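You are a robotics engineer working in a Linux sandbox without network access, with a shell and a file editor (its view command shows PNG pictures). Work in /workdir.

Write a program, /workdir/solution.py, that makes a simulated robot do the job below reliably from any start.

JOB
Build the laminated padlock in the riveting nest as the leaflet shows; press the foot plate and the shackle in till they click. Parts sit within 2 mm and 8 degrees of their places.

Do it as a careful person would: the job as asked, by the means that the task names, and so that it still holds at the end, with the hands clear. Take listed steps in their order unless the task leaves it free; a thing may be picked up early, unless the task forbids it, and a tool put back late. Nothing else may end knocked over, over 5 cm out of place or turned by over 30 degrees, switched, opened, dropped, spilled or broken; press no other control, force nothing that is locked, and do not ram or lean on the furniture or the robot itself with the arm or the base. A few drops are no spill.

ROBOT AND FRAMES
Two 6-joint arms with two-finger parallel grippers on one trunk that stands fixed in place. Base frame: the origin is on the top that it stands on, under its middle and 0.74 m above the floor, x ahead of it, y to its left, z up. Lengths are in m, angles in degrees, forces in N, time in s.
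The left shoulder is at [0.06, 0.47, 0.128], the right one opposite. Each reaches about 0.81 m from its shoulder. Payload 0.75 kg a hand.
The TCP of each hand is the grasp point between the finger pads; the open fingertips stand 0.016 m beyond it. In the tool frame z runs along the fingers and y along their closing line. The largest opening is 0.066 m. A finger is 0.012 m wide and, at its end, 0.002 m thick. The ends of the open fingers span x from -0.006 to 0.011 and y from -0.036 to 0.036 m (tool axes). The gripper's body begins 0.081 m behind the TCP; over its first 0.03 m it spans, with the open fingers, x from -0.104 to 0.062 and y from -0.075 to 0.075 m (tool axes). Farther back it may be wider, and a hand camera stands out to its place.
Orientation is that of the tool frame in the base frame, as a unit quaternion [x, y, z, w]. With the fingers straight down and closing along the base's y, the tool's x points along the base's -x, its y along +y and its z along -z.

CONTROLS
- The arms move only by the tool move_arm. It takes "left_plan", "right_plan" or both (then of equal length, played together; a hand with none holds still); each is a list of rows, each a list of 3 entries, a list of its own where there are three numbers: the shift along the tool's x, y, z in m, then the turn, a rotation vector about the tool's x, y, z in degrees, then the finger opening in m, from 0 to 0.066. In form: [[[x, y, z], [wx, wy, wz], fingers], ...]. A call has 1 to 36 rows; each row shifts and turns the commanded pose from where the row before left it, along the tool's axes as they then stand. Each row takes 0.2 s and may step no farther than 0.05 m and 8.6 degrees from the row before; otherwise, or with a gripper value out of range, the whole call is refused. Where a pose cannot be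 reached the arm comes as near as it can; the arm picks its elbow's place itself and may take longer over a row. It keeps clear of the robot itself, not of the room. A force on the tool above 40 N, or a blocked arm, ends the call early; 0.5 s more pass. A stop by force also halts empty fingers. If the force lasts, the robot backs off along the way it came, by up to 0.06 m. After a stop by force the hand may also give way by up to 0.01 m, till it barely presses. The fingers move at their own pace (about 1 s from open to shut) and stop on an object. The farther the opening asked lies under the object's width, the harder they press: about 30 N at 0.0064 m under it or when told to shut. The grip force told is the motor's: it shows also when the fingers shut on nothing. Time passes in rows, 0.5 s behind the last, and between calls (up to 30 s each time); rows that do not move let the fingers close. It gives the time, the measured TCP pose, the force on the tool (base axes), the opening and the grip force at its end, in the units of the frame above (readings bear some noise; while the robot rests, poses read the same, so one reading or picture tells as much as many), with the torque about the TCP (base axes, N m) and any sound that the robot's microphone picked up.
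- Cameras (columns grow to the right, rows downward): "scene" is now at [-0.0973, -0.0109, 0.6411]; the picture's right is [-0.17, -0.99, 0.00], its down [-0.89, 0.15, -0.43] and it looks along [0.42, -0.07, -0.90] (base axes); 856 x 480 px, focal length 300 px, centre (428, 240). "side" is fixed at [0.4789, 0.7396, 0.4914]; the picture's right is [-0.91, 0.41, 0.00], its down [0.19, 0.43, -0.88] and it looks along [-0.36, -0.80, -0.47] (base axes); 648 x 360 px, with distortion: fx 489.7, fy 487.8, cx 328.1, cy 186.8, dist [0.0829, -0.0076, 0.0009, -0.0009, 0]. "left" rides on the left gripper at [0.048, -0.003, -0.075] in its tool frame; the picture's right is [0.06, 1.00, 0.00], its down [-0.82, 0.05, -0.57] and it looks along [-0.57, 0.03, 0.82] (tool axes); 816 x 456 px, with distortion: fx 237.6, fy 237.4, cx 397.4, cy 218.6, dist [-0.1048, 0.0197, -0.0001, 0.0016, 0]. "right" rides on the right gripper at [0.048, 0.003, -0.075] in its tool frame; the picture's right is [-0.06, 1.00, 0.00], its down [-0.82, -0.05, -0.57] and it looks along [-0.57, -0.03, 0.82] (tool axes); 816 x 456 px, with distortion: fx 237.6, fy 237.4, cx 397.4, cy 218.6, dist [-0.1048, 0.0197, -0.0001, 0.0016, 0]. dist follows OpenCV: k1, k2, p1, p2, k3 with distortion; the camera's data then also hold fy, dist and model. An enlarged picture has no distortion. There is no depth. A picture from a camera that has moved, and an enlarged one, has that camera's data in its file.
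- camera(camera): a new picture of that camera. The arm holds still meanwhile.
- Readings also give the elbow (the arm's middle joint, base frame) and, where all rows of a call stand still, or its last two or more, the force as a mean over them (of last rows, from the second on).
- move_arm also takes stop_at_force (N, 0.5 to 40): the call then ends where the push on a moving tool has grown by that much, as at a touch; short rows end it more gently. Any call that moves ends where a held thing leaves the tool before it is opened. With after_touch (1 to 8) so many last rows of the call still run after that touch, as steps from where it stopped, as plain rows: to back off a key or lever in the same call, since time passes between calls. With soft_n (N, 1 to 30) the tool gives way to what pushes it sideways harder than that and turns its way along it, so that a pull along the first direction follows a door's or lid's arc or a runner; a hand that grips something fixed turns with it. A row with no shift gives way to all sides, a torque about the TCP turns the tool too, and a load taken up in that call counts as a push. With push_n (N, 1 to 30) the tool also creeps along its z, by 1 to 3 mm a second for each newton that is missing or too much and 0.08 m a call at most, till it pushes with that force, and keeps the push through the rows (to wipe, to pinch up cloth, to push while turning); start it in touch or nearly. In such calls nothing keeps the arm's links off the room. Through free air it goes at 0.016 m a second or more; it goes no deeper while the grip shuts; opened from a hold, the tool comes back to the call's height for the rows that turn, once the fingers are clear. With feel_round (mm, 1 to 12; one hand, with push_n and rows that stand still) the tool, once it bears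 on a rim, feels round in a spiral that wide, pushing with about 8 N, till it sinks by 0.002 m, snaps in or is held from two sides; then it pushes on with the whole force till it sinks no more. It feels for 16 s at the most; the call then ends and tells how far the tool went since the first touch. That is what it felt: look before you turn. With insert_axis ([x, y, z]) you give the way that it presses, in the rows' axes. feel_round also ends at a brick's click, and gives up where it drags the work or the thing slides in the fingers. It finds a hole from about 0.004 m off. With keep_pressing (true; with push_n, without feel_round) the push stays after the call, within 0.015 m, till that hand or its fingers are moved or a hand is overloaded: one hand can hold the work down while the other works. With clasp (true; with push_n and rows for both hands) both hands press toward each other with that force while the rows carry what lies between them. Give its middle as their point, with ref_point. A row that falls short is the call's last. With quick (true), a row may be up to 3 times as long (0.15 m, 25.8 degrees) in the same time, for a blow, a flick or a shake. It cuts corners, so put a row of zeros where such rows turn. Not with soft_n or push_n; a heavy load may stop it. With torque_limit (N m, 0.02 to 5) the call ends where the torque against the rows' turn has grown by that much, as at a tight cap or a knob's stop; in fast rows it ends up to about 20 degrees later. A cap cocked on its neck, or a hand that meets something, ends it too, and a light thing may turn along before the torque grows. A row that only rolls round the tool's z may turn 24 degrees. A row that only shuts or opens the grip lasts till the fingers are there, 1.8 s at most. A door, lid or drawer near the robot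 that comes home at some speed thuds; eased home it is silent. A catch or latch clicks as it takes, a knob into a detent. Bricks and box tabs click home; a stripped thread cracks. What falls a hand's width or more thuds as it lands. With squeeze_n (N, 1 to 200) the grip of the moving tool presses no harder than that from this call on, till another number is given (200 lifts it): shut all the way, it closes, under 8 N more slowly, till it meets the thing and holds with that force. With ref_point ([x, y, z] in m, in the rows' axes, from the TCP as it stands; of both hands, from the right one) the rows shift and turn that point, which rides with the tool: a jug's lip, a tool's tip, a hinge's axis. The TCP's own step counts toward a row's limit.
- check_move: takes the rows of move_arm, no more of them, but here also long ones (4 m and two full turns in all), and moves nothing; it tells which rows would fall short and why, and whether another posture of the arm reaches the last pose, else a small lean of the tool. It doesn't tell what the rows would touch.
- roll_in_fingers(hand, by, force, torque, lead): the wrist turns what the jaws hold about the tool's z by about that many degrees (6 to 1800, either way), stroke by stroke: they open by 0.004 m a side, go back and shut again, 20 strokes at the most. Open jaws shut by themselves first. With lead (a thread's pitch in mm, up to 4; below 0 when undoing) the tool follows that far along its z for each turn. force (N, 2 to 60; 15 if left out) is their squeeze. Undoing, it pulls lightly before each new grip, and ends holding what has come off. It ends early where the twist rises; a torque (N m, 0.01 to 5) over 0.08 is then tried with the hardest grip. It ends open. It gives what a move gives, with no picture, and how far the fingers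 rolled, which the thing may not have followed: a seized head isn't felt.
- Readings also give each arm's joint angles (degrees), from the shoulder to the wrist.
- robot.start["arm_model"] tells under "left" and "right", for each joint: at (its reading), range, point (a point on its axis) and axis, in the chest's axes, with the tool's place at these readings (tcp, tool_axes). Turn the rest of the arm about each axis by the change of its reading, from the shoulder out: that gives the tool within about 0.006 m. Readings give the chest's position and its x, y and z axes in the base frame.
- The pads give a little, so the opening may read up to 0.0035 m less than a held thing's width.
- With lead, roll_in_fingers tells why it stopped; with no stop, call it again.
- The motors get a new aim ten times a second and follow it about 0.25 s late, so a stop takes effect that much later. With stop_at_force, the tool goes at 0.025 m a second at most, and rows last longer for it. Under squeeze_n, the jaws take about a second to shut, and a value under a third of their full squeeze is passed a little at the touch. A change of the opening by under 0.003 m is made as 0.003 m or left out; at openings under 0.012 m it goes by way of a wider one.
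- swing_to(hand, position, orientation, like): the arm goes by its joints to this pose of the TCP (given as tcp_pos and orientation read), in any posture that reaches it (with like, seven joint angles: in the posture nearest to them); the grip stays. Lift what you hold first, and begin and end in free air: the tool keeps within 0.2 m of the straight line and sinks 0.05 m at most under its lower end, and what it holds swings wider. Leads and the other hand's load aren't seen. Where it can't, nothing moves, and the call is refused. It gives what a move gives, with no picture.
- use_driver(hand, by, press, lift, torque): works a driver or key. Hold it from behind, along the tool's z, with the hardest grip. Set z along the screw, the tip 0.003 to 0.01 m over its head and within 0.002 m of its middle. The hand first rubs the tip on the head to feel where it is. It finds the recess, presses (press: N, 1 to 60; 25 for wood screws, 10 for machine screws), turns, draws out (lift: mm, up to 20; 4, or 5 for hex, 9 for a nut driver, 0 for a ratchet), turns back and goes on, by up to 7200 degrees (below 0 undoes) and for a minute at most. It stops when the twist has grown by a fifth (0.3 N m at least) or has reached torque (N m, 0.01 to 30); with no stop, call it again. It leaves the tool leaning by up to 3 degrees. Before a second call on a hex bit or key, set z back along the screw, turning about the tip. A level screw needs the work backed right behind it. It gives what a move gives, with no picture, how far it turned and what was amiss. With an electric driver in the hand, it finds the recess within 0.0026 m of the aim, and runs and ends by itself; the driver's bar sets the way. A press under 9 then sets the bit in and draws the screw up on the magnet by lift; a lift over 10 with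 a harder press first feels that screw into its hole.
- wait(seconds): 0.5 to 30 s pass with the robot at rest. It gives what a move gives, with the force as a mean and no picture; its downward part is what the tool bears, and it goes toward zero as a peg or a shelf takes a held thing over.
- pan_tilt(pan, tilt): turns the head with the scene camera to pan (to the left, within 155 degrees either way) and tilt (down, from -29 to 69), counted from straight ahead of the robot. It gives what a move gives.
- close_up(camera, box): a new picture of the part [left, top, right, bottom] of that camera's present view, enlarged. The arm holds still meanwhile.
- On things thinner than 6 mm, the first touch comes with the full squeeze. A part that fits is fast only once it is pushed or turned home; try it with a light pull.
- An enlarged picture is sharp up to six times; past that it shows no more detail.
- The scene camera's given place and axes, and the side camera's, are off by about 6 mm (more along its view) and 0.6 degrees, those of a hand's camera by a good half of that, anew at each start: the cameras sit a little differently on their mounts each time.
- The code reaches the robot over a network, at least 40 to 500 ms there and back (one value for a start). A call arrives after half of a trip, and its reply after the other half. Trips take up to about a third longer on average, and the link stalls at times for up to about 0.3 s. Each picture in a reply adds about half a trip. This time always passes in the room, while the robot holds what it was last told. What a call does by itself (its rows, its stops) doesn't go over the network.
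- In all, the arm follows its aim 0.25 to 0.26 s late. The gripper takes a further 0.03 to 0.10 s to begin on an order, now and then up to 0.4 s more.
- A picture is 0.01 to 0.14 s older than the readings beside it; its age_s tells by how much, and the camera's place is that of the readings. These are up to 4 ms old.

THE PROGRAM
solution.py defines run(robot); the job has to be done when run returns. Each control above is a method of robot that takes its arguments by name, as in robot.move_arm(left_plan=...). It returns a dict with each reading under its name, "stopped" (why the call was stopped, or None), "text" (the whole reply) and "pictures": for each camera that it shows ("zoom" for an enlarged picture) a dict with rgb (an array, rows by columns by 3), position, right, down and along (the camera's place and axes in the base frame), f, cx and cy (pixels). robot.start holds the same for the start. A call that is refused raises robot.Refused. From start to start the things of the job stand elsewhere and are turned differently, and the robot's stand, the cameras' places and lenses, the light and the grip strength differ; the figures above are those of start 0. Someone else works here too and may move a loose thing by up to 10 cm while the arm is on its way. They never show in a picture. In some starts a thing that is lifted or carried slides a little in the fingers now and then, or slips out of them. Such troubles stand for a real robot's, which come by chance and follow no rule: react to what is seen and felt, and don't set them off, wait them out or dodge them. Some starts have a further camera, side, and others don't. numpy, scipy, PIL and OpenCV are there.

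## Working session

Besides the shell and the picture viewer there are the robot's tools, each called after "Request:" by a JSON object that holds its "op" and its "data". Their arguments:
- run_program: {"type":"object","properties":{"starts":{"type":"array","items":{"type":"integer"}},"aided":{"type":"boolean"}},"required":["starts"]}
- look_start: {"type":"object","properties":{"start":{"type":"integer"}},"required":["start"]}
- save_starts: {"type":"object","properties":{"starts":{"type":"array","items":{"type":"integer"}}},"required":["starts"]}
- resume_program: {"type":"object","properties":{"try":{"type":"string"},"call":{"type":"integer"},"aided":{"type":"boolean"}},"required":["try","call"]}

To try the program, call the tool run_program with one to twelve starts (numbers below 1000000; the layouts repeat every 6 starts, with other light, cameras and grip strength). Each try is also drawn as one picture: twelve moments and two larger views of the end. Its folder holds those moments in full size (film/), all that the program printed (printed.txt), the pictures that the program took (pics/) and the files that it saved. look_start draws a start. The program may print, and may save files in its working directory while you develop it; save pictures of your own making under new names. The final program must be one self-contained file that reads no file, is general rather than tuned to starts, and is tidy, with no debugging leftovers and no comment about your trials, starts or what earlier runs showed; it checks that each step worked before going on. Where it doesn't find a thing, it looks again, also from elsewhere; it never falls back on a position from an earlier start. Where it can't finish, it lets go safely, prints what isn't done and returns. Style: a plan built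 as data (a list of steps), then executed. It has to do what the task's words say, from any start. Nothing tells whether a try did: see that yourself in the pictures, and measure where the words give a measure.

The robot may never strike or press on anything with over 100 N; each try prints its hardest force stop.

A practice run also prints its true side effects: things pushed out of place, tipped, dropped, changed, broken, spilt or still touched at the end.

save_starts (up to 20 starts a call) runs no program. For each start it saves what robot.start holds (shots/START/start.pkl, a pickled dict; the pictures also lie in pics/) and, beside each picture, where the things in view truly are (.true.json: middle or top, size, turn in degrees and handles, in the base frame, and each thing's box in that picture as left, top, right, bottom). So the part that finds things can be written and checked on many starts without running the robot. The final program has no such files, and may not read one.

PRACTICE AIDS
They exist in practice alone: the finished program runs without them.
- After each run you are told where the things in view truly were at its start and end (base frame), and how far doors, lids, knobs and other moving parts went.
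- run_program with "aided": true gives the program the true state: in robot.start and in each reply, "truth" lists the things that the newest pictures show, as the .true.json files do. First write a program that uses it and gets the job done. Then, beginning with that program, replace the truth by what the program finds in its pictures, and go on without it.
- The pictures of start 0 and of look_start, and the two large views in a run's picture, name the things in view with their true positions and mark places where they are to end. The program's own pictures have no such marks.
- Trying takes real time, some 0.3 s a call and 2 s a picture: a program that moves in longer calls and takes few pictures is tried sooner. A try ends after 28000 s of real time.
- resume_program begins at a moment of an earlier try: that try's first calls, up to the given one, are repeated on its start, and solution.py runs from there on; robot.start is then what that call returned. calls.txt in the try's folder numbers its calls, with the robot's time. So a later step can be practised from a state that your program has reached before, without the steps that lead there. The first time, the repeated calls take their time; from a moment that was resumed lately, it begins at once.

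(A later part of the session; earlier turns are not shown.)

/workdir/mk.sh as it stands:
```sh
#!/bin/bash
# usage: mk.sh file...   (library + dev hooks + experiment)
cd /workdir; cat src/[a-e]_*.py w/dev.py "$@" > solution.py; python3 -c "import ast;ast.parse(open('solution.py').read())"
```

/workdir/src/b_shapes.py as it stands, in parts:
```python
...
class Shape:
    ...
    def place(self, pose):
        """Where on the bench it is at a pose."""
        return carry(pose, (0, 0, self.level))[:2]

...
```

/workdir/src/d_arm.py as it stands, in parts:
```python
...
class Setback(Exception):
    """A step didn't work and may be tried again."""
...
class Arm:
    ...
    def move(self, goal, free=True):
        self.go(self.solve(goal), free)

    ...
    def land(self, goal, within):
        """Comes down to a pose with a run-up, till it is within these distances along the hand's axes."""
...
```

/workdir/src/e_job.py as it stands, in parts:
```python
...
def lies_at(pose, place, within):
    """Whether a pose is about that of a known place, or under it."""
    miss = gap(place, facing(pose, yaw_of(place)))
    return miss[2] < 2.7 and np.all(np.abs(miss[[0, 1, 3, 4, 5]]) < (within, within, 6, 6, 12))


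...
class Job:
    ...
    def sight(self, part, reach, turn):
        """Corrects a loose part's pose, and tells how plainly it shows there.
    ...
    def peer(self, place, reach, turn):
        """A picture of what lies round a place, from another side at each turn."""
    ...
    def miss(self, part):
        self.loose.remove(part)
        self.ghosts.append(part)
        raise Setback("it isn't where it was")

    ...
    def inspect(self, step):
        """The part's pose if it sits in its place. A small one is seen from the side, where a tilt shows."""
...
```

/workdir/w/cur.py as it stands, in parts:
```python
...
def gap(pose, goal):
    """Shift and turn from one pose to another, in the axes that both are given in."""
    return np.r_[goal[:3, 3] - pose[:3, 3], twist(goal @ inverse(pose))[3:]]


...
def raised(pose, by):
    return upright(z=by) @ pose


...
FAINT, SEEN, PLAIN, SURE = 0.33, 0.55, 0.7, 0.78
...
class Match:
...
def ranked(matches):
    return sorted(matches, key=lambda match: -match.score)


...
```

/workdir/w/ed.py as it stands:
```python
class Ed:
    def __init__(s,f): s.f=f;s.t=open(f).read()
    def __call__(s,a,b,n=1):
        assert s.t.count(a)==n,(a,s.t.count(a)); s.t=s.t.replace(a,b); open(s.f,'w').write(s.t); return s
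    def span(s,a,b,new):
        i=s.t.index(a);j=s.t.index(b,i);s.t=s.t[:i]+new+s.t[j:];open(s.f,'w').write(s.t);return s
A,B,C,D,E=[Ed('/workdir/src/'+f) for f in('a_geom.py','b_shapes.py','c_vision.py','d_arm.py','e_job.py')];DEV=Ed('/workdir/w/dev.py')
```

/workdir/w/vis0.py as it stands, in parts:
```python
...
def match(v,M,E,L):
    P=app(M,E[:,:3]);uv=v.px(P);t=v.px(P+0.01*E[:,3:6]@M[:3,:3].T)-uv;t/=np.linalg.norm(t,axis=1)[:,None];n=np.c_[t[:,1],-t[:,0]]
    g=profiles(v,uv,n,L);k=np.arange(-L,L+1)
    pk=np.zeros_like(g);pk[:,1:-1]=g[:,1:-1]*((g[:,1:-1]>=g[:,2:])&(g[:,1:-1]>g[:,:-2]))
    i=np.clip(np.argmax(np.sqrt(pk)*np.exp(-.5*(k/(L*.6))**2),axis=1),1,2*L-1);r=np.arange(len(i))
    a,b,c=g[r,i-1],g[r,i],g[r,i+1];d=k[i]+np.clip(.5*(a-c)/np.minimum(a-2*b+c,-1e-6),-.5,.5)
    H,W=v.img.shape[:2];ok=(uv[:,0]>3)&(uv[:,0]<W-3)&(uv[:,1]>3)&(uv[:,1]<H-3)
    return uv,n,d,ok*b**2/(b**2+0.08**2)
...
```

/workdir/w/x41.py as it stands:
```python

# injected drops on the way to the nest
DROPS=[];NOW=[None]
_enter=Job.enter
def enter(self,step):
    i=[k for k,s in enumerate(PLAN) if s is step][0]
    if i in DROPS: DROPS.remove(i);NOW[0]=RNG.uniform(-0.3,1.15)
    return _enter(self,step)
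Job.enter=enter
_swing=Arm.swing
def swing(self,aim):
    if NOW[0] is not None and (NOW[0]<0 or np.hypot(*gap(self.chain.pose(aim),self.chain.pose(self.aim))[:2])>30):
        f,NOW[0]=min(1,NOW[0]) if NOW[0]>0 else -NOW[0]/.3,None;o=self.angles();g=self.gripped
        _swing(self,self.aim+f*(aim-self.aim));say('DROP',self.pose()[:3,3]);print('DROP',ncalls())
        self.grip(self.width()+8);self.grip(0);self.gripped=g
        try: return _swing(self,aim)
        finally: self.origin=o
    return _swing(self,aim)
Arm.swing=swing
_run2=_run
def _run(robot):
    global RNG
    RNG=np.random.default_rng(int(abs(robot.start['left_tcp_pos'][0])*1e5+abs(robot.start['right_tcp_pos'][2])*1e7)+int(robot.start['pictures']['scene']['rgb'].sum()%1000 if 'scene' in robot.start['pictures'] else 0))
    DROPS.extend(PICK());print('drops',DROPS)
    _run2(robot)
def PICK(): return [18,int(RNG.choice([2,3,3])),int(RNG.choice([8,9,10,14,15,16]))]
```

```bash
cd /workdir/w && cat > e4.py <<'EOF'
from ed import *
D('''class Link:''','''class Blocked(Setback):
    """The hand was stopped in what should be free air."""


class Link:''')
D('raise Setback("the hand was stopped on its way")','raise Blocked("the hand was stopped on its way")')
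D('if np.all(np.abs(miss) < within):','if np.all(np.abs(miss) < within) or miss[2] > 4.5:')
D('''        """Comes down to a pose with a run-up, till it is within these distances along the hand's axes."""''',
'''        """Comes down to a pose with a run-up, till it is within these distances along the hand's axes or held up."""''')
E('''        arm.land(raised(goal, 22 if back else 3), (1, 1, 1))
        arm.move(goal, free=False)
''','''        with suppress(Blocked):
            arm.land(raised(goal, 22 if back else 3), (1, 1, 1))
            arm.move(goal, free=False)
''')
E('''    trail: tuple = ()       # or near one of these places
''','''    trail: tuple = ()       # or near one of these places
    mirages: tuple = ()     # poses that it seemed to have, but didn't show from close by
''')
E('''        score = self.sight(part, 5, 3)
        if score < FAINT and part.fallen:
            self.miss(part)
        if score < SEEN:
            raise''','''        if self.sight(part, 5, 3) < SEEN:
            part.mirages += (part.pose,)
            if len(part.mirages) > 2:
                self.miss(part)
            raise''')
E('''        return ranked(match for match in matches if match.score > FAINT and not any(
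''','''        doubts = [0.06 * sum(lies_at(match.pose, pose, 6) for pose in part.mirages) for match in matches]
        matches = [Match(match.pose, match.score - doubt) for match, doubt in zip(matches, doubts)]
        return ranked(match for match in matches if match.score > FAINT and not any(
''')
E('''        places = list(part.trail) * 2 if len(part.trail) > 1 else [shape.place(part.pose)] * 4
''','''        trail = part.trail or (shape.place(part.pose),)
        places = list(trail) * (4 if len(trail) < 3 else 2)
''')
E('''        part.pose, part.trail = best.pose, ()
''','''        part.pose, part.trail = best.pose, (shape.place(best.pose), *trail)
''')
E('''            view = self.peer(place, 70 + shape.size[0] / 2, len(views))
''','''            turn = sum(np.linalg.norm(place - before) < 45 for _, _, before in views)
            view = self.peer(place, 70 + shape.size[0] / 2, turn + len(part.mirages))
''')
E('for other, other_seeds in views:','for other, other_seeds, _ in views:')
E('views.append((view, seeds))','views.append((view, seeds, place))')
E('''    def inspect(self, step):
        """The part's pose if it sits in its place. A''','''    def inspect(self, step, least):
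        """The part's pose if it shows so plainly in its place. A''')
E('match.score > SEEN - 0.1 * view.strict','match.score > least - 0.1 * view.strict')
E('''        pose = self.inspect(step) if any(np.hypot(*gap(part.pose, self.nest)[:2]) < 60 for part in fallen) else None
''','''        near = any(np.hypot(*gap(part.pose, self.nest)[:2]) < 60 for part in fallen)
        pose = self.inspect(step, SEEN + 0.1) if near else None     # it may have dropped into its place
''')
E('pose = self.inspect(step)\n','pose = self.inspect(step, SEEN)\n')
EOF
python3 e4.py; cd ..; cat >> w/x41.py <<'EOF'
HUNTS=[0]
_hunt=Job.hunt
def hunt(self,*a):
    HUNTS[0]+=1
    if HUNTS[0]>7: raise RuntimeError('too many hunts')
    return _hunt(self,*a)
Job.hunt=hunt
_put=Job.put
def put(self,*a):
    _put(self,*a);HUNTS[0]=0
Job.put=put
def PICK(): return [18,2,3]
EOF
./mk.sh w/x41.py; rm -rf runs/037_start{36,37,38,41,42,43,44,47}/pics
```

```text
(no output)
```

Request:
{"op": "run_program", "data": {"starts": [48,49,50,51,52,53], "aided": true}}

```text
start 48: the program ran to its end; ended at 1506 s after 323 calls; force stops 0; side effects: none; picture: runs/043_start48/film.png
truly, at the start (base frame, m): padlock bumper middle [0.198, 0.227, 0.006], turned 78.0 degrees; bore plate middle [0.025, -0.305, 0.02], turned 175.0 degrees; bore plate middle [0.034, -0.244, 0.02], turned 170.0 degrees; bore plate middle [0.043, -0.182, 0.02], turned 173.0 degrees; bore plate middle [0.052, -0.121, 0.02], turned 169.0 degrees; latch plate middle [0.26, -0.254, 0.02], turned -167.0 degrees; latch plate middle [0.25, -0.193, 0.02], turned -172.0 degrees; latch plate middle [0.24, -0.132, 0.02], turned -169.0 degrees; shackle plate middle [0.229, -0.071, 0.02], turned -173.0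 degrees; shackle plate middle [0.219, -0.01, 0.02], turned -167.0 degrees; padlock core middle [0.198, 0.064, 0.011], turned 108.0 degrees; padlock cam middle [0.106, 0.221, 0.006], turned 103.0 degrees; locking dog middle [0.159, 0.305, 0.006], turned 73.0 degrees; locking dog middle [0.028, 0.297, 0.006], turned 61.0 degrees; riveted foot plate middle [0.304, 0.237, 0.022], turned 111.0 degrees; padlock shackle middle [0.025, 0.144, 0.043], turned 77.0 degrees
truly, at the end (base frame, m): padlock bumper middle [0.102, 0.005, 0.022], turned 93.0 degrees; bore plate middle [0.025, -0.305, 0.02], turned 175.0 degrees; bore plate middle [0.034, -0.244, 0.02], turned 170.0 degrees; bore plate middle [0.043, -0.182, 0.02], turned 173.0 degrees; bore plate middle [0.052, -0.121, 0.02], turned 169.0 degrees; latch plate middle [0.26, -0.254, 0.02], turned -167.0 degrees; latch plate middle [0.25, -0.193, 0.02], turned -172.0 degrees; latch plate middle [0.24, -0.132, 0.02], turned -169.0 degrees; shackle plate middle [0.229, -0.071, 0.02], turned -173.0 degrees; shackle plate middle [0.219, -0.01, 0.02], turned -167.0 degrees; padlock core middle [0.198, 0.064, 0.011], turned 108.0 degrees; padlock cam middle [0.106, 0.221, 0.006], turned 103.0 degrees; locking dog middle [0.159, 0.305, 0.006], turned 73.0 degrees; locking dog middle [0.028, 0.297, 0.006], turned 61.0 degrees; riveted foot plate middle [0.163, 0.002, 0.02], turned 85.0 degrees; padlock shackle middle [0.025, 0.144, 0.043], turned 77.0 degrees
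drops [18, 2, 3]
DROP 46
put bumper: it slipped out of the fingers
DROP 137
put foot plate: it slipped out of the fingers
put foot plate: it can't be made out from close by
put foot plate: it is out of reach
put foot plate: it is out of reach
put foot plate: it is out of reach
put foot plate: it is out of reach
put foot plate: it is out of reach
put foot plate: it is out of reach
Not done: put foot plate, press foot plate, put bore plate, put bore plate, put core, put bore plate, put bore plate, put latch plate, put cam, put dog, put dog, put latch plate, put latch plate, put shackle plate, put shackle plate, put shackle, press shackle, clear

start 49: the program ran to its end; ended at 1197 s after 789 calls; force stops 0; side effects: none; picture: runs/043_start49/film.png
truly, at the start (base frame, m): padlock bumper middle [0.308, 0.133, 0.006], turned 97.0 degrees; bore plate middle [0.099, -0.313, 0.02], turned -151.0 degrees; bore plate middle [0.072, -0.258, 0.02], turned -156.0 degrees; bore plate middle [0.045, -0.202, 0.02], turned -153.0 degrees; bore plate middle [0.018, -0.146, 0.02], turned -157.0 degrees; latch plate middle [0.214, -0.29, 0.02], turned -172.0 degrees; latch plate middle [0.209, -0.228, 0.02], turned -177.0 degrees; latch plate middle [0.203, -0.167, 0.02], turned -174.0 degrees; shackle plate middle [0.198, -0.105, 0.02], turned -178.0 degrees; shackle plate middle [0.193, -0.043, 0.02], turned -172.0 degrees; padlock core middle [0.09, 0.154, 0.011], turned 92.0 degrees; padlock cam middle [0.212, 0.156, 0.006], turned 120.0 degrees; locking dog middle [0.078, 0.263, 0.006], turned 59.0 degrees; locking dog middle [0.193, 0.227, 0.006], turned 75.0 degrees; riveted foot plate middle [0.15, 0.253, 0.022], turned 87.0 degrees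; padlock shackle middle [-0.002, 0.246, 0.043], turned 111.0 degrees
truly, at the end (base frame, m): padlock bumper middle [0.105, 0.005, 0.02], turned 90.0 degrees; bore plate middle [0.105, 0.004, 0.035], turned -90.0 degrees; bore plate middle [0.105, 0.005, 0.023], turned -90.0 degrees; bore plate middle [0.105, 0.005, 0.027], turned -90.0 degrees; bore plate middle [0.105, 0.005, 0.031], turned -90.0 degrees; latch plate middle [0.105, 0.004, 0.039], turned -90.0 degrees; latch plate middle [0.105, 0.005, 0.043], turned -90.0 degrees; latch plate middle [0.105, 0.005, 0.047], turned -90.0 degrees; shackle plate middle [0.105, 0.005, 0.051], turned -90.0 degrees; shackle plate middle [0.105, 0.005, 0.055], turned -90.0 degrees; padlock core middle [0.105, 0.005, 0.031], turned 90.0 degrees; padlock cam middle [0.105, 0.005, 0.042], turned 90.0 degrees; locking dog middle [0.105, 0.015, 0.042], turned 90.0 degrees; locking dog middle [0.105, -0.006, 0.042], turned 90.0 degrees; riveted foot plate middle [0.105, 0.005, 0.038], turned 90.0 degrees; padlock shackle middle [0.105, 0.005, 0.074], turned 90.0 degrees
drops [18, 2, 3]
DROP 50
put bumper: it slipped out of the fingers
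put foot plate: it can't be made out from close by
DROP 160
put foot plate: it slipped out of the fingers
STOPPED 344 stopped (left hand): the held thing left the tool; the commanded pose is now the measured one
DROP 733
put shackle: it slipped out of the fingers
The padlock is built.

start 50: the program ran to its end; ended at 3186 s after 370 calls; force stops 0; side effects: none; picture: runs/043_start50/film.png
truly, at the start (base frame, m): padlock bumper middle [0.133, 0.219, 0.006], turned 98.0 degrees; bore plate middle [0.064, -0.29, 0.02], turned -175.0 degrees; bore plate middle [0.062, -0.228, 0.02], turned 180.0 degrees; bore plate middle [0.06, -0.166, 0.02], turned -177.0 degrees; bore plate middle [0.058, -0.104, 0.02], turned 179.0 degrees; latch plate middle [0.297, -0.214, 0.02], turned -168.0 degrees; latch plate middle [0.287, -0.152, 0.02], turned -173.0 degrees; latch plate middle [0.277, -0.091, 0.02], turned -170.0 degrees; shackle plate middle [0.267, -0.03, 0.02], turned -174.0 degrees; shackle plate middle [0.257, 0.031, 0.02], turned -168.0 degrees; padlock core middle [0.26, 0.101, 0.011], turned 120.0 degrees; padlock cam middle [0.259, 0.23, 0.006], turned 105.0 degrees; locking dog middle [0.178, 0.323, 0.006], turned 46.0 degrees; locking dog middle [0.258, 0.306, 0.006], turned 121.0 degrees; riveted foot plate middle [0.345, 0.295, 0.022], turned 101.0 degrees; padlock shackle middle [0.003, 0.201, 0.043], turned 74.0 degrees
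truly, at the end (base frame, m): padlock bumper middle [0.176, 0.166, 0.006], turned 116.0 degrees; bore plate middle [0.064, -0.29, 0.02], turned -175.0 degrees; bore plate middle [0.062, -0.228, 0.02], turned 180.0 degrees; bore plate middle [0.06, -0.166, 0.02], turned -177.0 degrees; bore plate middle [0.058, -0.104, 0.02], turned 179.0 degrees; latch plate middle [0.297, -0.214, 0.02], turned -168.0 degrees; latch plate middle [0.287, -0.152, 0.02], turned -173.0 degrees; latch plate middle [0.277, -0.091, 0.02], turned -170.0 degrees; shackle plate middle [0.267, -0.03, 0.02], turned -174.0 degrees; shackle plate middle [0.257, 0.031, 0.02], turned -168.0 degrees; padlock core middle [0.26, 0.101, 0.011], turned 120.0 degrees; padlock cam middle [0.259, 0.23, 0.006], turned 105.0 degrees; locking dog middle [0.178, 0.323, 0.006], turned 46.0 degrees; locking dog middle [0.258, 0.306, 0.006], turned 121.0 degrees; riveted foot plate middle [0.345, 0.295, 0.022], turned 101.0 degrees; padlock shackle middle [0.003, 0.201, 0.043], turned 74.0 degrees
drops [18, 2, 3]
DROP 48
put bumper: it slipped out of the fingers
put bumper: it is out of reach
put bumper: it is out of reach
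put bumper: it is out of reach
put bumper: it is out of reach
put bumper: it is out of reach
put bumper: it is out of reach
put bumper: it is out of reach
Not done: put bumper, put foot plate, press foot plate, put bore plate, put bore plate, put core, put bore plate, put bore plate, put latch plate, put cam, put dog, put dog, put latch plate, put latch plate, put shackle plate, put shackle plate, put shackle, press shackle, clear

start 51: the program ran to its end; ended at 1710 s after 879 calls; force stops 0; side effects: none; picture: runs/043_start51/film.png
truly, at the start (base frame, m): padlock bumper middle [0.082, -0.101, 0.006], turned -102.0 degrees; bore plate middle [0.325, 0.225, 0.02], turned -2.0 degrees; bore plate middle [0.32, 0.164, 0.02], turned -7.0 degrees; bore plate middle [0.315, 0.102, 0.02], turned -4.0 degrees; bore plate middle [0.31, 0.04, 0.02], turned -8.0 degrees; latch plate middle [0.072, 0.332, 0.02], turned 0.0 degrees; latch plate middle [0.069, 0.27, 0.02], turned -5.0 degrees; latch plate middle [0.066, 0.208, 0.02], turned -2.0 degrees; shackle plate middle [0.063, 0.146, 0.02], turned -6.0 degrees; shackle plate middle [0.06, 0.084, 0.02], turned 0.0 degrees; padlock core middle [0.234, -0.131, 0.011], turned -106.0 degrees; padlock cam middle [0.272, -0.147, 0.006], turned -55.0 degrees; locking dog middle [0.114, -0.248, 0.006], turned -97.0 degrees; locking dog middle [0.155, -0.39, 0.006], turned -50.0 degrees; riveted foot plate middle [0.097, -0.315, 0.022], turned -62.0 degrees; padlock shackle middle [0.265, -0.286, 0.043], turned -112.0 degrees
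truly, at the end (base frame, m): padlock bumper middle [0.195, -0.005, 0.02], turned -90.0 degrees; bore plate middle [0.195, -0.005, 0.023], turned -90.0 degrees; bore plate middle [0.195, -0.005, 0.027], turned -90.0 degrees; bore plate middle [0.196, -0.005, 0.031], turned -90.0 degrees; bore plate middle [0.195, -0.005, 0.035], turned -90.0 degrees; latch plate middle [0.195, -0.005, 0.047], turned -90.0 degrees; latch plate middle [0.195, -0.004, 0.039], turned -90.0 degrees; latch plate middle [0.195, -0.005, 0.043], turned -90.0 degrees; shackle plate middle [0.195, -0.005, 0.051], turned -90.0 degrees; shackle plate middle [0.195, -0.004, 0.055], turned -90.0 degrees; padlock core middle [0.195, -0.005, 0.031], turned -90.0 degrees; padlock cam middle [0.196, -0.005, 0.042], turned -90.0 degrees; locking dog middle [0.196, 0.006, 0.042], turned -90.0 degrees; riveted foot plate middle [0.195, -0.005, 0.038], turned -90.0 degrees; padlock shackle middle [0.195, -0.005, 0.074], turned 91.0 degrees; shackle stand middle [0.272, -0.29, 0.012], turned -114.0 degrees
drops [18, 2, 3]
put bumper: it can't be made out from close by
DROP 91
put bumper: it slipped out of the fingers
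DROP 155
put foot plate: it slipped out of the fingers
DROP 771
put shackle: it slipped out of the fingers
The padlock is built.

start 52: the program ran to its end; ended at 1106 s after 262 calls; force stops 0; side effects: none; picture: runs/043_start52/film.png
truly, at the start (base frame, m): padlock bumper middle [0.178, 0.21, 0.006], turned 103.0 degrees; bore plate middle [0.093, -0.311, 0.02], turned -143.0 degrees; bore plate middle [0.059, -0.26, 0.02], turned -148.0 degrees; bore plate middle [0.024, -0.208, 0.02], turned -145.0 degrees; bore plate middle [-0.01, -0.157, 0.02], turned -149.0 degrees; latch plate middle [0.193, -0.344, 0.02], turned 162.0 degrees; latch plate middle [0.215, -0.286, 0.02], turned 157.0 degrees; latch plate middle [0.238, -0.228, 0.02], turned 160.0 degrees; shackle plate middle [0.26, -0.171, 0.02], turned 156.0 degrees; shackle plate middle [0.283, -0.113, 0.02], turned 162.0 degrees; padlock core middle [0.108, 0.18, 0.011], turned 121.0 degrees; padlock cam middle [0.066, 0.114, 0.006], turned 118.0 degrees; locking dog middle [0.049, 0.288, 0.006], turned 70.0 degrees; locking dog middle [-0.013, 0.369, 0.006], turned 106.0 degrees; riveted foot plate middle [0.226, 0.299, 0.022], turned 87.0 degrees; padlock shackle middle [0.017, 0.197, 0.043], turned 76.0 degrees
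truly, at the end (base frame, m): padlock bumper middle [0.105, 0.005, 0.02], turned 90.0 degrees; bore plate middle [0.093, -0.311, 0.02], turned -143.0 degrees; bore plate middle [0.059, -0.26, 0.02], turned -148.0 degrees; bore plate middle [0.024, -0.208, 0.02], turned -145.0 degrees; bore plate middle [-0.01, -0.157, 0.02], turned -149.0 degrees; latch plate middle [0.193, -0.344, 0.02], turned 162.0 degrees; latch plate middle [0.215, -0.286, 0.02], turned 157.0 degrees; latch plate middle [0.238, -0.228, 0.02], turned 160.0 degrees; shackle plate middle [0.26, -0.171, 0.02], turned 156.0 degrees; shackle plate middle [0.283, -0.113, 0.02], turned 162.0 degrees; padlock core middle [0.108, 0.18, 0.011], turned 121.0 degrees; padlock cam middle [0.066, 0.114, 0.006], turned 118.0 degrees; locking dog middle [0.049, 0.288, 0.006], turned 70.0 degrees; locking dog middle [-0.013, 0.369, 0.006], turned 106.0 degrees; riveted foot plate middle [0.254, 0.041, 0.014], turned 96.0 degrees; padlock shackle middle [0.017, 0.197, 0.043], turned 76.0 degrees
drops [18, 2, 3]
DROP 46
put bumper: it slipped out of the fingers
DROP 110
put foot plate: it slipped out of the fingers
put foot plate: it is out of reach
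put foot plate: it is out of reach
put foot plate: it is out of reach
put foot plate: it is out of reach
put foot plate: it is out of reach
put foot plate: it is out of reach
put foot plate: it is out of reach
Not done: put foot plate, press foot plate, put bore plate, put bore plate, put core, put bore plate, put bore plate, put latch plate, put cam, put dog, put dog, put latch plate, put latch plate, put shackle plate, put shackle plate, put shackle, press shackle, clear

start 53: the program ran to its end; ended at 1119 s after 811 calls; force stops 0; side effects: none; picture: runs/043_start53/film.png
truly, at the start (base frame, m): padlock bumper middle [0.299, 0.078, 0.006], turned 116.0 degrees; bore plate middle [0.014, -0.298, 0.02], turned 176.0 degrees; bore plate middle [0.021, -0.237, 0.02], turned 171.0 degrees; bore plate middle [0.028, -0.175, 0.02], turned 174.0 degrees; bore plate middle [0.036, -0.114, 0.02], turned 170.0 degrees; latch plate middle [0.29, -0.409, 0.02], turned -162.0 degrees; latch plate middle [0.274, -0.349, 0.02], turned -167.0 degrees; latch plate middle [0.258, -0.289, 0.02], turned -164.0 degrees; shackle plate middle [0.242, -0.229, 0.02], turned -168.0 degrees; shackle plate middle [0.227, -0.169, 0.02], turned -162.0 degrees; padlock core middle [-0.008, 0.168, 0.011], turned 61.0 degrees; padlock cam middle [0.21, 0.226, 0.006], turned 115.0 degrees; locking dog middle [0.151, 0.258, 0.006], turned 72.0 degrees; locking dog middle [-0.024, 0.249, 0.006], turned 114.0 degrees; riveted foot plate middle [0.278, 0.182, 0.022], turned 70.0 degrees; padlock shackle middle [0.047, 0.278, 0.043], turned 96.0 degrees
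truly, at the end (base frame, m): padlock bumper middle [0.105, 0.005, 0.02], turned 90.0 degrees; bore plate middle [0.105, 0.005, 0.023], turned 90.0 degrees; bore plate middle [0.105, 0.005, 0.027], turned 90.0 degrees; bore plate middle [0.105, 0.005, 0.031], turned 90.0 degrees; bore plate middle [0.105, 0.005, 0.035], turned 90.0 degrees; latch plate middle [0.105, 0.005, 0.039], turned -90.0 degrees; latch plate middle [0.105, 0.005, 0.043], turned -90.0 degrees; latch plate middle [0.105, 0.005, 0.047], turned -90.0 degrees; shackle plate middle [0.105, 0.005, 0.051], turned -90.0 degrees; shackle plate middle [0.105, 0.005, 0.055], turned -90.0 degrees; padlock core middle [0.105, 0.004, 0.031], turned 90.0 degrees; padlock cam middle [0.105, 0.004, 0.042], turned 90.0 degrees; locking dog middle [0.105, 0.015, 0.042], turned 90.0 degrees; locking dog middle [0.105, -0.006, 0.042], turned 90.0 degrees; riveted foot plate middle [0.105, 0.005, 0.038], turned 90.0 degrees; padlock shackle middle [0.105, 0.005, 0.074], turned 90.0 degrees
drops [18, 2, 3]
DROP 49
put bumper: it slipped out of the fingers
DROP 132
put foot plate: it slipped out of the fingers
STOPPED 267 stopped in row 1 (left hand): the held thing left the tool; the commanded pose is now the measured one
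put bore plate: it doesn't go down
DROP 754
put shackle: it slipped out of the fingers
The padlock is built.
```

```bash
cd /workdir && wc -l src/*.py && sed -n 1,330p src/e_job.py
```

```text
  136 src/a_geom.py
  192 src/b_shapes.py
  206 src/c_vision.py
  271 src/d_arm.py
  796 src/e_job.py
 1601 total
# ---------------------------------------------------------------- the plan

@dataclass
class Step:
    action: str
    kind: str = ""
    z: float = 0.0          # height of the part's underside when it is home
    x: float = 0.0          # its place along the lock
    square: bool = False    # what stands up through it is centred, by the plate below and then by this one


PLAN = [
    Step("survey"),
    Step("calibrate"),
    Step("put", "bumper", 14),
    Step("put", "foot plate", 16.5),
    Step("press", "foot plate", 16.5),
    Step("put", "bore plate", 20.5),
    Step("put", "bore plate", 24.5),
    Step("put", "core", 20.5),
    Step("put", "bore plate", 28.5, square=True),
    Step("put", "bore plate", 32.5),
    Step("put", "latch plate", 36.5),
    Step("put", "cam", 36.5),
    Step("put", "dog", 36.5, x=10.4),
    Step("put", "dog", 36.5, x=-10.4),
    Step("put", "latch plate", 40.5, square=True),
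    Step("put", "latch plate", 44.5),
    Step("put", "shackle plate", 48.5),
    Step("put", "shackle plate", 52.5),
    Step("put", "shackle", 38),
    Step("press", "shackle", 38),
    Step("clear"),
]


# ---------------------------------------------------------------- how each part is handled

@dataclass(eq=False)
class Part:
    kind: str
    pose: np.ndarray
    fallen: bool = False    # it may lie any way near that pose
    trail: tuple = ()       # or near one of these places
    mirages: tuple = ()     # poses that it seemed to have, but didn't show from close by

    def skin(self):
        return carry(self.pose, SHAPES[self.kind].skin)

    def solid(self, margin=0.5):
        return carry(self.pose, SHAPES[self.kind].box(margin))

    def body(self):
        """Like solid, without what stands out of its top."""
        shape = SHAPES[self.kind]
        return carry(self.pose, shape.box(0.5) * (1, 1, shape.level / shape.size[2]))

    @property
    def floor(self):
        return min(0.0, self.skin()[:, 2].min())


@dataclass
class Grasp:
    hand: np.ndarray        # the hand's pose in the part's frame
    width: float
    builds: bool = True     # if not, the part is set down elsewhere and taken anew
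    doubt: float = 0.0      # what speaks against it
    entry: float = 0.0      # the fingers come down this far beside the part and then slide onto it

    @property
    def opening(self):
        return min(self.width + 16, WIDE)

    @cached_property
    def tips(self):
        return slab(5, self.opening / 2 + 1.5, 0)

    def on(self, pose, floor):
        """Where the hand comes down and where it grips, for a part at this pose."""
        hands = [pose @ upright(y=aside) @ self.hand for aside in (self.entry, 0)]
        return [raised(hand, max(0, floor + 0.5 - lowest(hand, self.tips))) for hand in hands]


@dataclass
class Handling:
    grasps: list
    guide: str              # the thing that it goes into
    mouth: float            # the height at which its underside gets there
    within: float           # how closely it is aimed
    home: tuple             # how far under and over its place it may be seen when it is there
    proud: float = 0.0      # how far it stands above its place till it is pressed
    squeeze: float = 200
    reversible: bool = False


def squarely(hand, width):
    return [Grasp(upright(yaw=flip) @ hand, width) for flip in (0, 180)]


def pinches(lines, width, most=132, side=0, shift=0, depth=0, builds=False, doubt=0, entry=0):
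    """Ways to close the fingers along each of these poses' y, leaning round it by up to so much."""
    leans, sides, shifts = range(-most, most + 1, 11), {0, side, -side}, {0, shift, -shift}
    return [Grasp(line @ frame(turn=(0, lean, 0)) @ frame((off, 0, -depth), (tip, 0, 0)) @ upright(yaw=flip),
                  width, builds, doubt + abs(tip) / 3 + abs(off), entry)
            for line, lean, tip, off, flip in product(lines, leans, sides, shifts, (0, 180))]


def all_round(z, length, width):
    """Ways to take a small part across or along, squarely or askew."""
    return [grasp for yaw in (0, 25, -25, 90, 65, -65) for grasp in pinches(
        [upright(z=z, yaw=yaw)], width if abs(yaw) < 45 else length, side=12, shift=3.5, doubt=abs(wrap(yaw, 90)) / 4)]


PLATE = Handling(
    squarely(upright(z=0.5), 32)
    + pinches([upright(z=0.5)], 32, 99, side=6)
    + pinches([upright(x, 0, 0.5) for x in (18, -18)], 32, 99, side=6, doubt=4)
    + [grasp for entry in (19, -19) for grasp in pinches([upright(z=0.5, yaw=90)], 64, 99, doubt=12, entry=entry)]
    + pinches([frame((x, y, 2), (90, 0, 0)) for x, y in ((22, 0), (-22, 0), (0, 8), (0, -8))], 4, 176, doubt=10),
    "nest", 60, 0.7, (-1.4, 2.7), reversible=True)
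HANDLING = {
    "bumper": Handling(
        squarely(upright(z=6.5), 37) + pinches([upright(x, 0, 6.5) for x in (0, 18, -18)], 37)
        + pinches([upright(x, 0, 6.5, 90) for x in (33.5, -33.5)], 2, 33, doubt=4),
        "nest", 19, 0.6, (-2.5, 2.5), squeeze=15),
    "foot plate": Handling(
        squarely(upright(z=22, yaw=68.2), 58.4) + squarely(upright(z=22, yaw=-68.2), 58.4)
        + pinches([upright(z=0.7)], 32) + pinches([upright(x, 0, 25) for x in (25, -25)], 24.5, 99, depth=3, doubt=4)
        + pinches([upright(0, y, 25, 90) for y in (10, -10)], 54.5, 99, depth=3, doubt=4),
        "bumper", 26, 0.4, (-2, 3.7), proud=1.2),
    "bore plate": PLATE,
    "latch plate": PLATE,
    "shackle plate": PLATE,
    "core": Handling(squarely(upright(z=9.5), 19) + all_round(9.5, 14, 19), "bore plate", 28.5, 0.5, (-4, 4.5)),
    "cam": Handling(squarely(upright(z=5.5), 10) + all_round(5.5, 12, 10),
                    "latch plate", 40.5, 0.4, (-5, 3.7), reversible=True),
    "dog": Handling(squarely(upright(1, 0, 5.5), 14) + all_round(5.5, 8, 14),
                    "latch plate", 40.5, 0.4, (-5, 3.7), reversible=True),
    "shackle": Handling(
        pinches([upright(z=60)], 9.5, 33, builds=True)
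        + pinches([upright(z=44, yaw=90)], 49.5, 55, depth=4, builds=True, doubt=25)
        + pinches([upright(z=36, yaw=90)], 49.5, 176, depth=4)
        + pinches([upright(x, 0, 36, 90) for x in (20, -20)], 9.5, 132, depth=4, doubt=10),
        "nest", 56.5, 0.6, (-2.5, 3.7), proud=1.2),
}


# ---------------------------------------------------------------- the bench

RACK, STAND = 18.0, 6.0     # heights at which the plates and the shackle wait
WALL = 27.0                 # the fingertips clear the bumper's wall at this height
CLEAR = 130.0               # what is carried clears everything at this height
TILES = list(product((50, 280), (225, -225)))
RAILS = np.vstack([slab(2, 48, -3) + (17, 0, 0), slab(2, 48, -3) - (17, 0, 0), block(32, 48, -RACK, -6)])


def arm_base(x, y):
    """Points round an arm's foot and the box behind it."""
    box = [(x - back, y + side, z) for back in range(100, 201, 10) for side in (-65, 65) for z in (15, 50, 85)]
    return np.vstack([column(x, y, (110, 15, 90), (60, 105, 240)), box])


def waiting(kind):
    """The shape that a part has while it waits, and the heights at which it may lie."""
    if kind == "shackle":
        return SHAPES["stand"], [STAND]
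    return SHAPES[kind], [RACK, 0.0] if HANDLING.get(kind) is PLATE else [0.0]


def variants(pose, rises, lean):
    """A pose, and others that lie higher or lower and lean a little."""
    leans = [(0, 0, 0)] + [(lean * x, lean * y, 0) for x, y in ((1, 0), (-1, 0), (0, 1), (0, -1)) if lean]
    return [raised(pose, rise) @ frame(turn=turn) for rise in (0, *rises) for turn in leans]


def rests(parts):
    """Points on the racks and the stand that these parts wait on."""
    return [carry(part.pose, block(55, 25, -STAND, 17) if part.kind == "shackle" else RAILS)
            for part in parts if part.pose[2, 3] > 3]


def kinds(parts):
    return Counter(part.kind for part in parts)


def identify(views, counts, solids):
    """Finds so many parts of each kind in overviews of the bench, the large ones first."""
    found = []
    for large in (True, False):
        taken, candidates = solids + [part.solid(4) for part in found] + rests(found), []
        yaws, cell, count = (np.arange(0, 180, 6), 1.5, 6) if large else (np.arange(0, 180, 15), 1.0, 4)
        turns = np.arange(-6, 7, 3) if large else np.arange(-90, 90, 6)
        spread = (4, 4, 6, 0.6, 0.6, 3) if large else (2, 2, 0.3, 0.2, 0.2, 3)
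        for (view, middle, reach), kind in product(views, +counts):
            shape, heights = waiting(kind)
            if shape.large != large:
                continue
            for rough in view.search(shape, upright(*middle, heights[0]), reach, yaws, cell, taken, count):
                if rough.score > 0.2:
                    closer = view.search(shape, rough.pose, 5, turns, 0.55 * cell, taken)[0]
                    fitted = view.vetted(shape, view.fit(shape, closer.pose, spread, taken, tries=3))
                    pose = levelled(at_height(fitted.pose, view.camera[:3, 3], heights[0]))
                    candidates.append(((closer.score + fitted.score) / 2, Part(kind, pose)))
        for score, part in sorted(candidates, key=lambda candidate: -candidate[0]):
            apart = all(np.hypot(*gap(part.pose, other.pose)[:2]) > (25 if large else 8) for other in found)
            if score > 0.52 and apart and kinds(found)[part.kind] < counts[part.kind]:
                found.append(part)
    return found


def clearance(poses, points, opening=None):
    """The least distance between points and a hand at these poses; without an opening, its body alone."""
    solids = [BODY] + [finger(opening, side) for side in (1, -1) if opening]
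    return min(outside(carry(inverse(pose), points), hull(solid)).min() for pose in poses for solid in solids)


def vantage(hand):
    """Where the camera has a good view of what a hand at this pose would grip."""
    pose = hand @ upright(10, 0, CLEAR - hand[2, 3])
    return raised(pose, CLEAR - pose[2, 3])


def resting(kind, grasp):
    """The pose in which a part held so can be set on the bench, as upright as the hand's body lets it.

    The shackle can't stand, and lies with its legs along x.
    """
    points = np.vstack([SHAPES[kind].skin, carry(grasp.hand, grasp.tips)])
    axis = unit(np.cross(grasp.hand[:3, 2], (0, 0, 1)))
    poses = [frame(turn=axis * angle) for angle in range(0, 180, 3)]
    if kind == "shackle":
        poses[:0] = [frame(turn=(0, -90, 0)) @ upright(yaw=yaw) for yaw in (90, -90)]
    poses = (raised(pose, 0.3 - lowest(pose, points)) for pose in poses)
    return next(pose for pose in poses if lowest(pose @ grasp.hand, BODY) > 13)


def lies_at(pose, place, within):
    """Whether a pose is about that of a known place, or under it."""
    miss = gap(place, facing(pose, yaw_of(place)))
    return miss[2] < 2.7 and np.all(np.abs(miss[[0, 1, 3, 4, 5]]) < (within, within, 6, 6, 12))


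def turned_up(kind, pose):
    """The pose with the other face up, if that is more upright and the part is the same both ways."""
    if HANDLING[kind].reversible and tilt_of(pose) > 90:
        return pose @ frame((0, 0, SHAPES[kind].size[2]), (180, 0, 0))
    return pose


# ---------------------------------------------------------------- the job

@dataclass
class Load:
    part: Part              # as it lay when it was taken
    grasp: Grasp
    held: np.ndarray        # its pose in the hand's frame


class Job:
    def __init__(self, robot):
        self.link = Link(robot)
        self.arms = [Arm(self.link, name) for name in ("left", "right")]
        self.arm, self.load = self.arms[0], None
        self.nest, self.loose, self.built, self.clicked = None, [], [], set()
        self.ghosts, self.tried = [], []    # parts that weren't where they seemed to be; poses of failed grips
        self.rests = []                     # points on the nest, the racks and the stand
        self.posts = np.vstack([column(0, 0, (50, 15, 105), (25, 120, 300)),
                                *(arm_base(*arm.chain.points[0, :2]) for arm in self.arms)])

    def perform(self, step):
        """Carries out a step, starting afresh after a setback."""
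        for attempt in range(8):
            try:
                if attempt:
                    self.clear()
                return getattr(self, step.action)(step, attempt)
            except Setback as trouble:
                print(f"{step.action} {step.kind}: {trouble}")
        raise Setback("tried too often")

    # moving about

    def obstacles(self, but=None):
        return np.vstack(self.rests + [part.skin() for part in self.loose + self.built if part is not but])

    def allows(self, arm, pose, opening):
        """Whether an arm can take up a pose. The robot keeps off its posts going by its own readings."""
        return arm.reaches(pose) and clearance([arm.chain.pose(arm.solve(pose))], self.posts, opening) > 5

    def travel(self, goal):
        """Goes up, across to above a pose and round the robot's own posts."""
        arm = self.arm
        height = CLEAR + (max(0, -lowest(self.load.held, SHAPES[self.load.part.kind].skin)) if self.load else 0)
        if arm.pose()[2, 3] < height - 15:
            arm.rise(height - arm.pose()[2, 3])
        start, end = arm.angles(), arm.solve(raised(goal, max(0, height - goal[2, 3])))

        def room(*vias):
            stops = [start, *vias, end]
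            path = np.vstack([np.linspace(a, b, 8)[1:-1] for a, b in zip(stops, stops[1:])])
            return clearance([arm.pose(angles) for angles in path], self.posts, WIDE)

        needed = min(25, clearance([arm.pose(start), arm.pose(end)], self.posts, WIDE) - 3)
        if room() < needed:
            vias = [(start + end) / 2 + (waist, 0, 0, 0, 0, share * (end - start)[5])
                    for waist in (0, 8, -8, 16, -16, 30, -30) for share in (0, 0.5, -0.5)]
            arm.go(max(vias, key=lambda via: min(room(via), needed + 15)))
        arm.go(end)

    def park(self):
        self.travel(upright(300, 470 * self.arm.side, 200, 180))

    def use(self, arm):
        if arm is not self.arm:
            self.park()
            self.arm = arm

    def natural(self, pose):
        """The pose or its half turn, whichever has the camera's side toward the shoulder."""
        return facing(pose, self.arm.chain.polar(pose)[0] + 180)

    def clear(self, step=None, attempt=0):
        """Sets down what is held and takes both hands out of the way."""
        if self.load and self.holding():
            self.put_aside()
        elif self.load:
            self.loose.append(Part(self.load.part.kind, self.arm.pose() @ self.load.held, True, self.arm.trail()))
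            self.load = None
        for self.arm in sorted(self.arms, key=lambda arm: arm is not self.arm):
```

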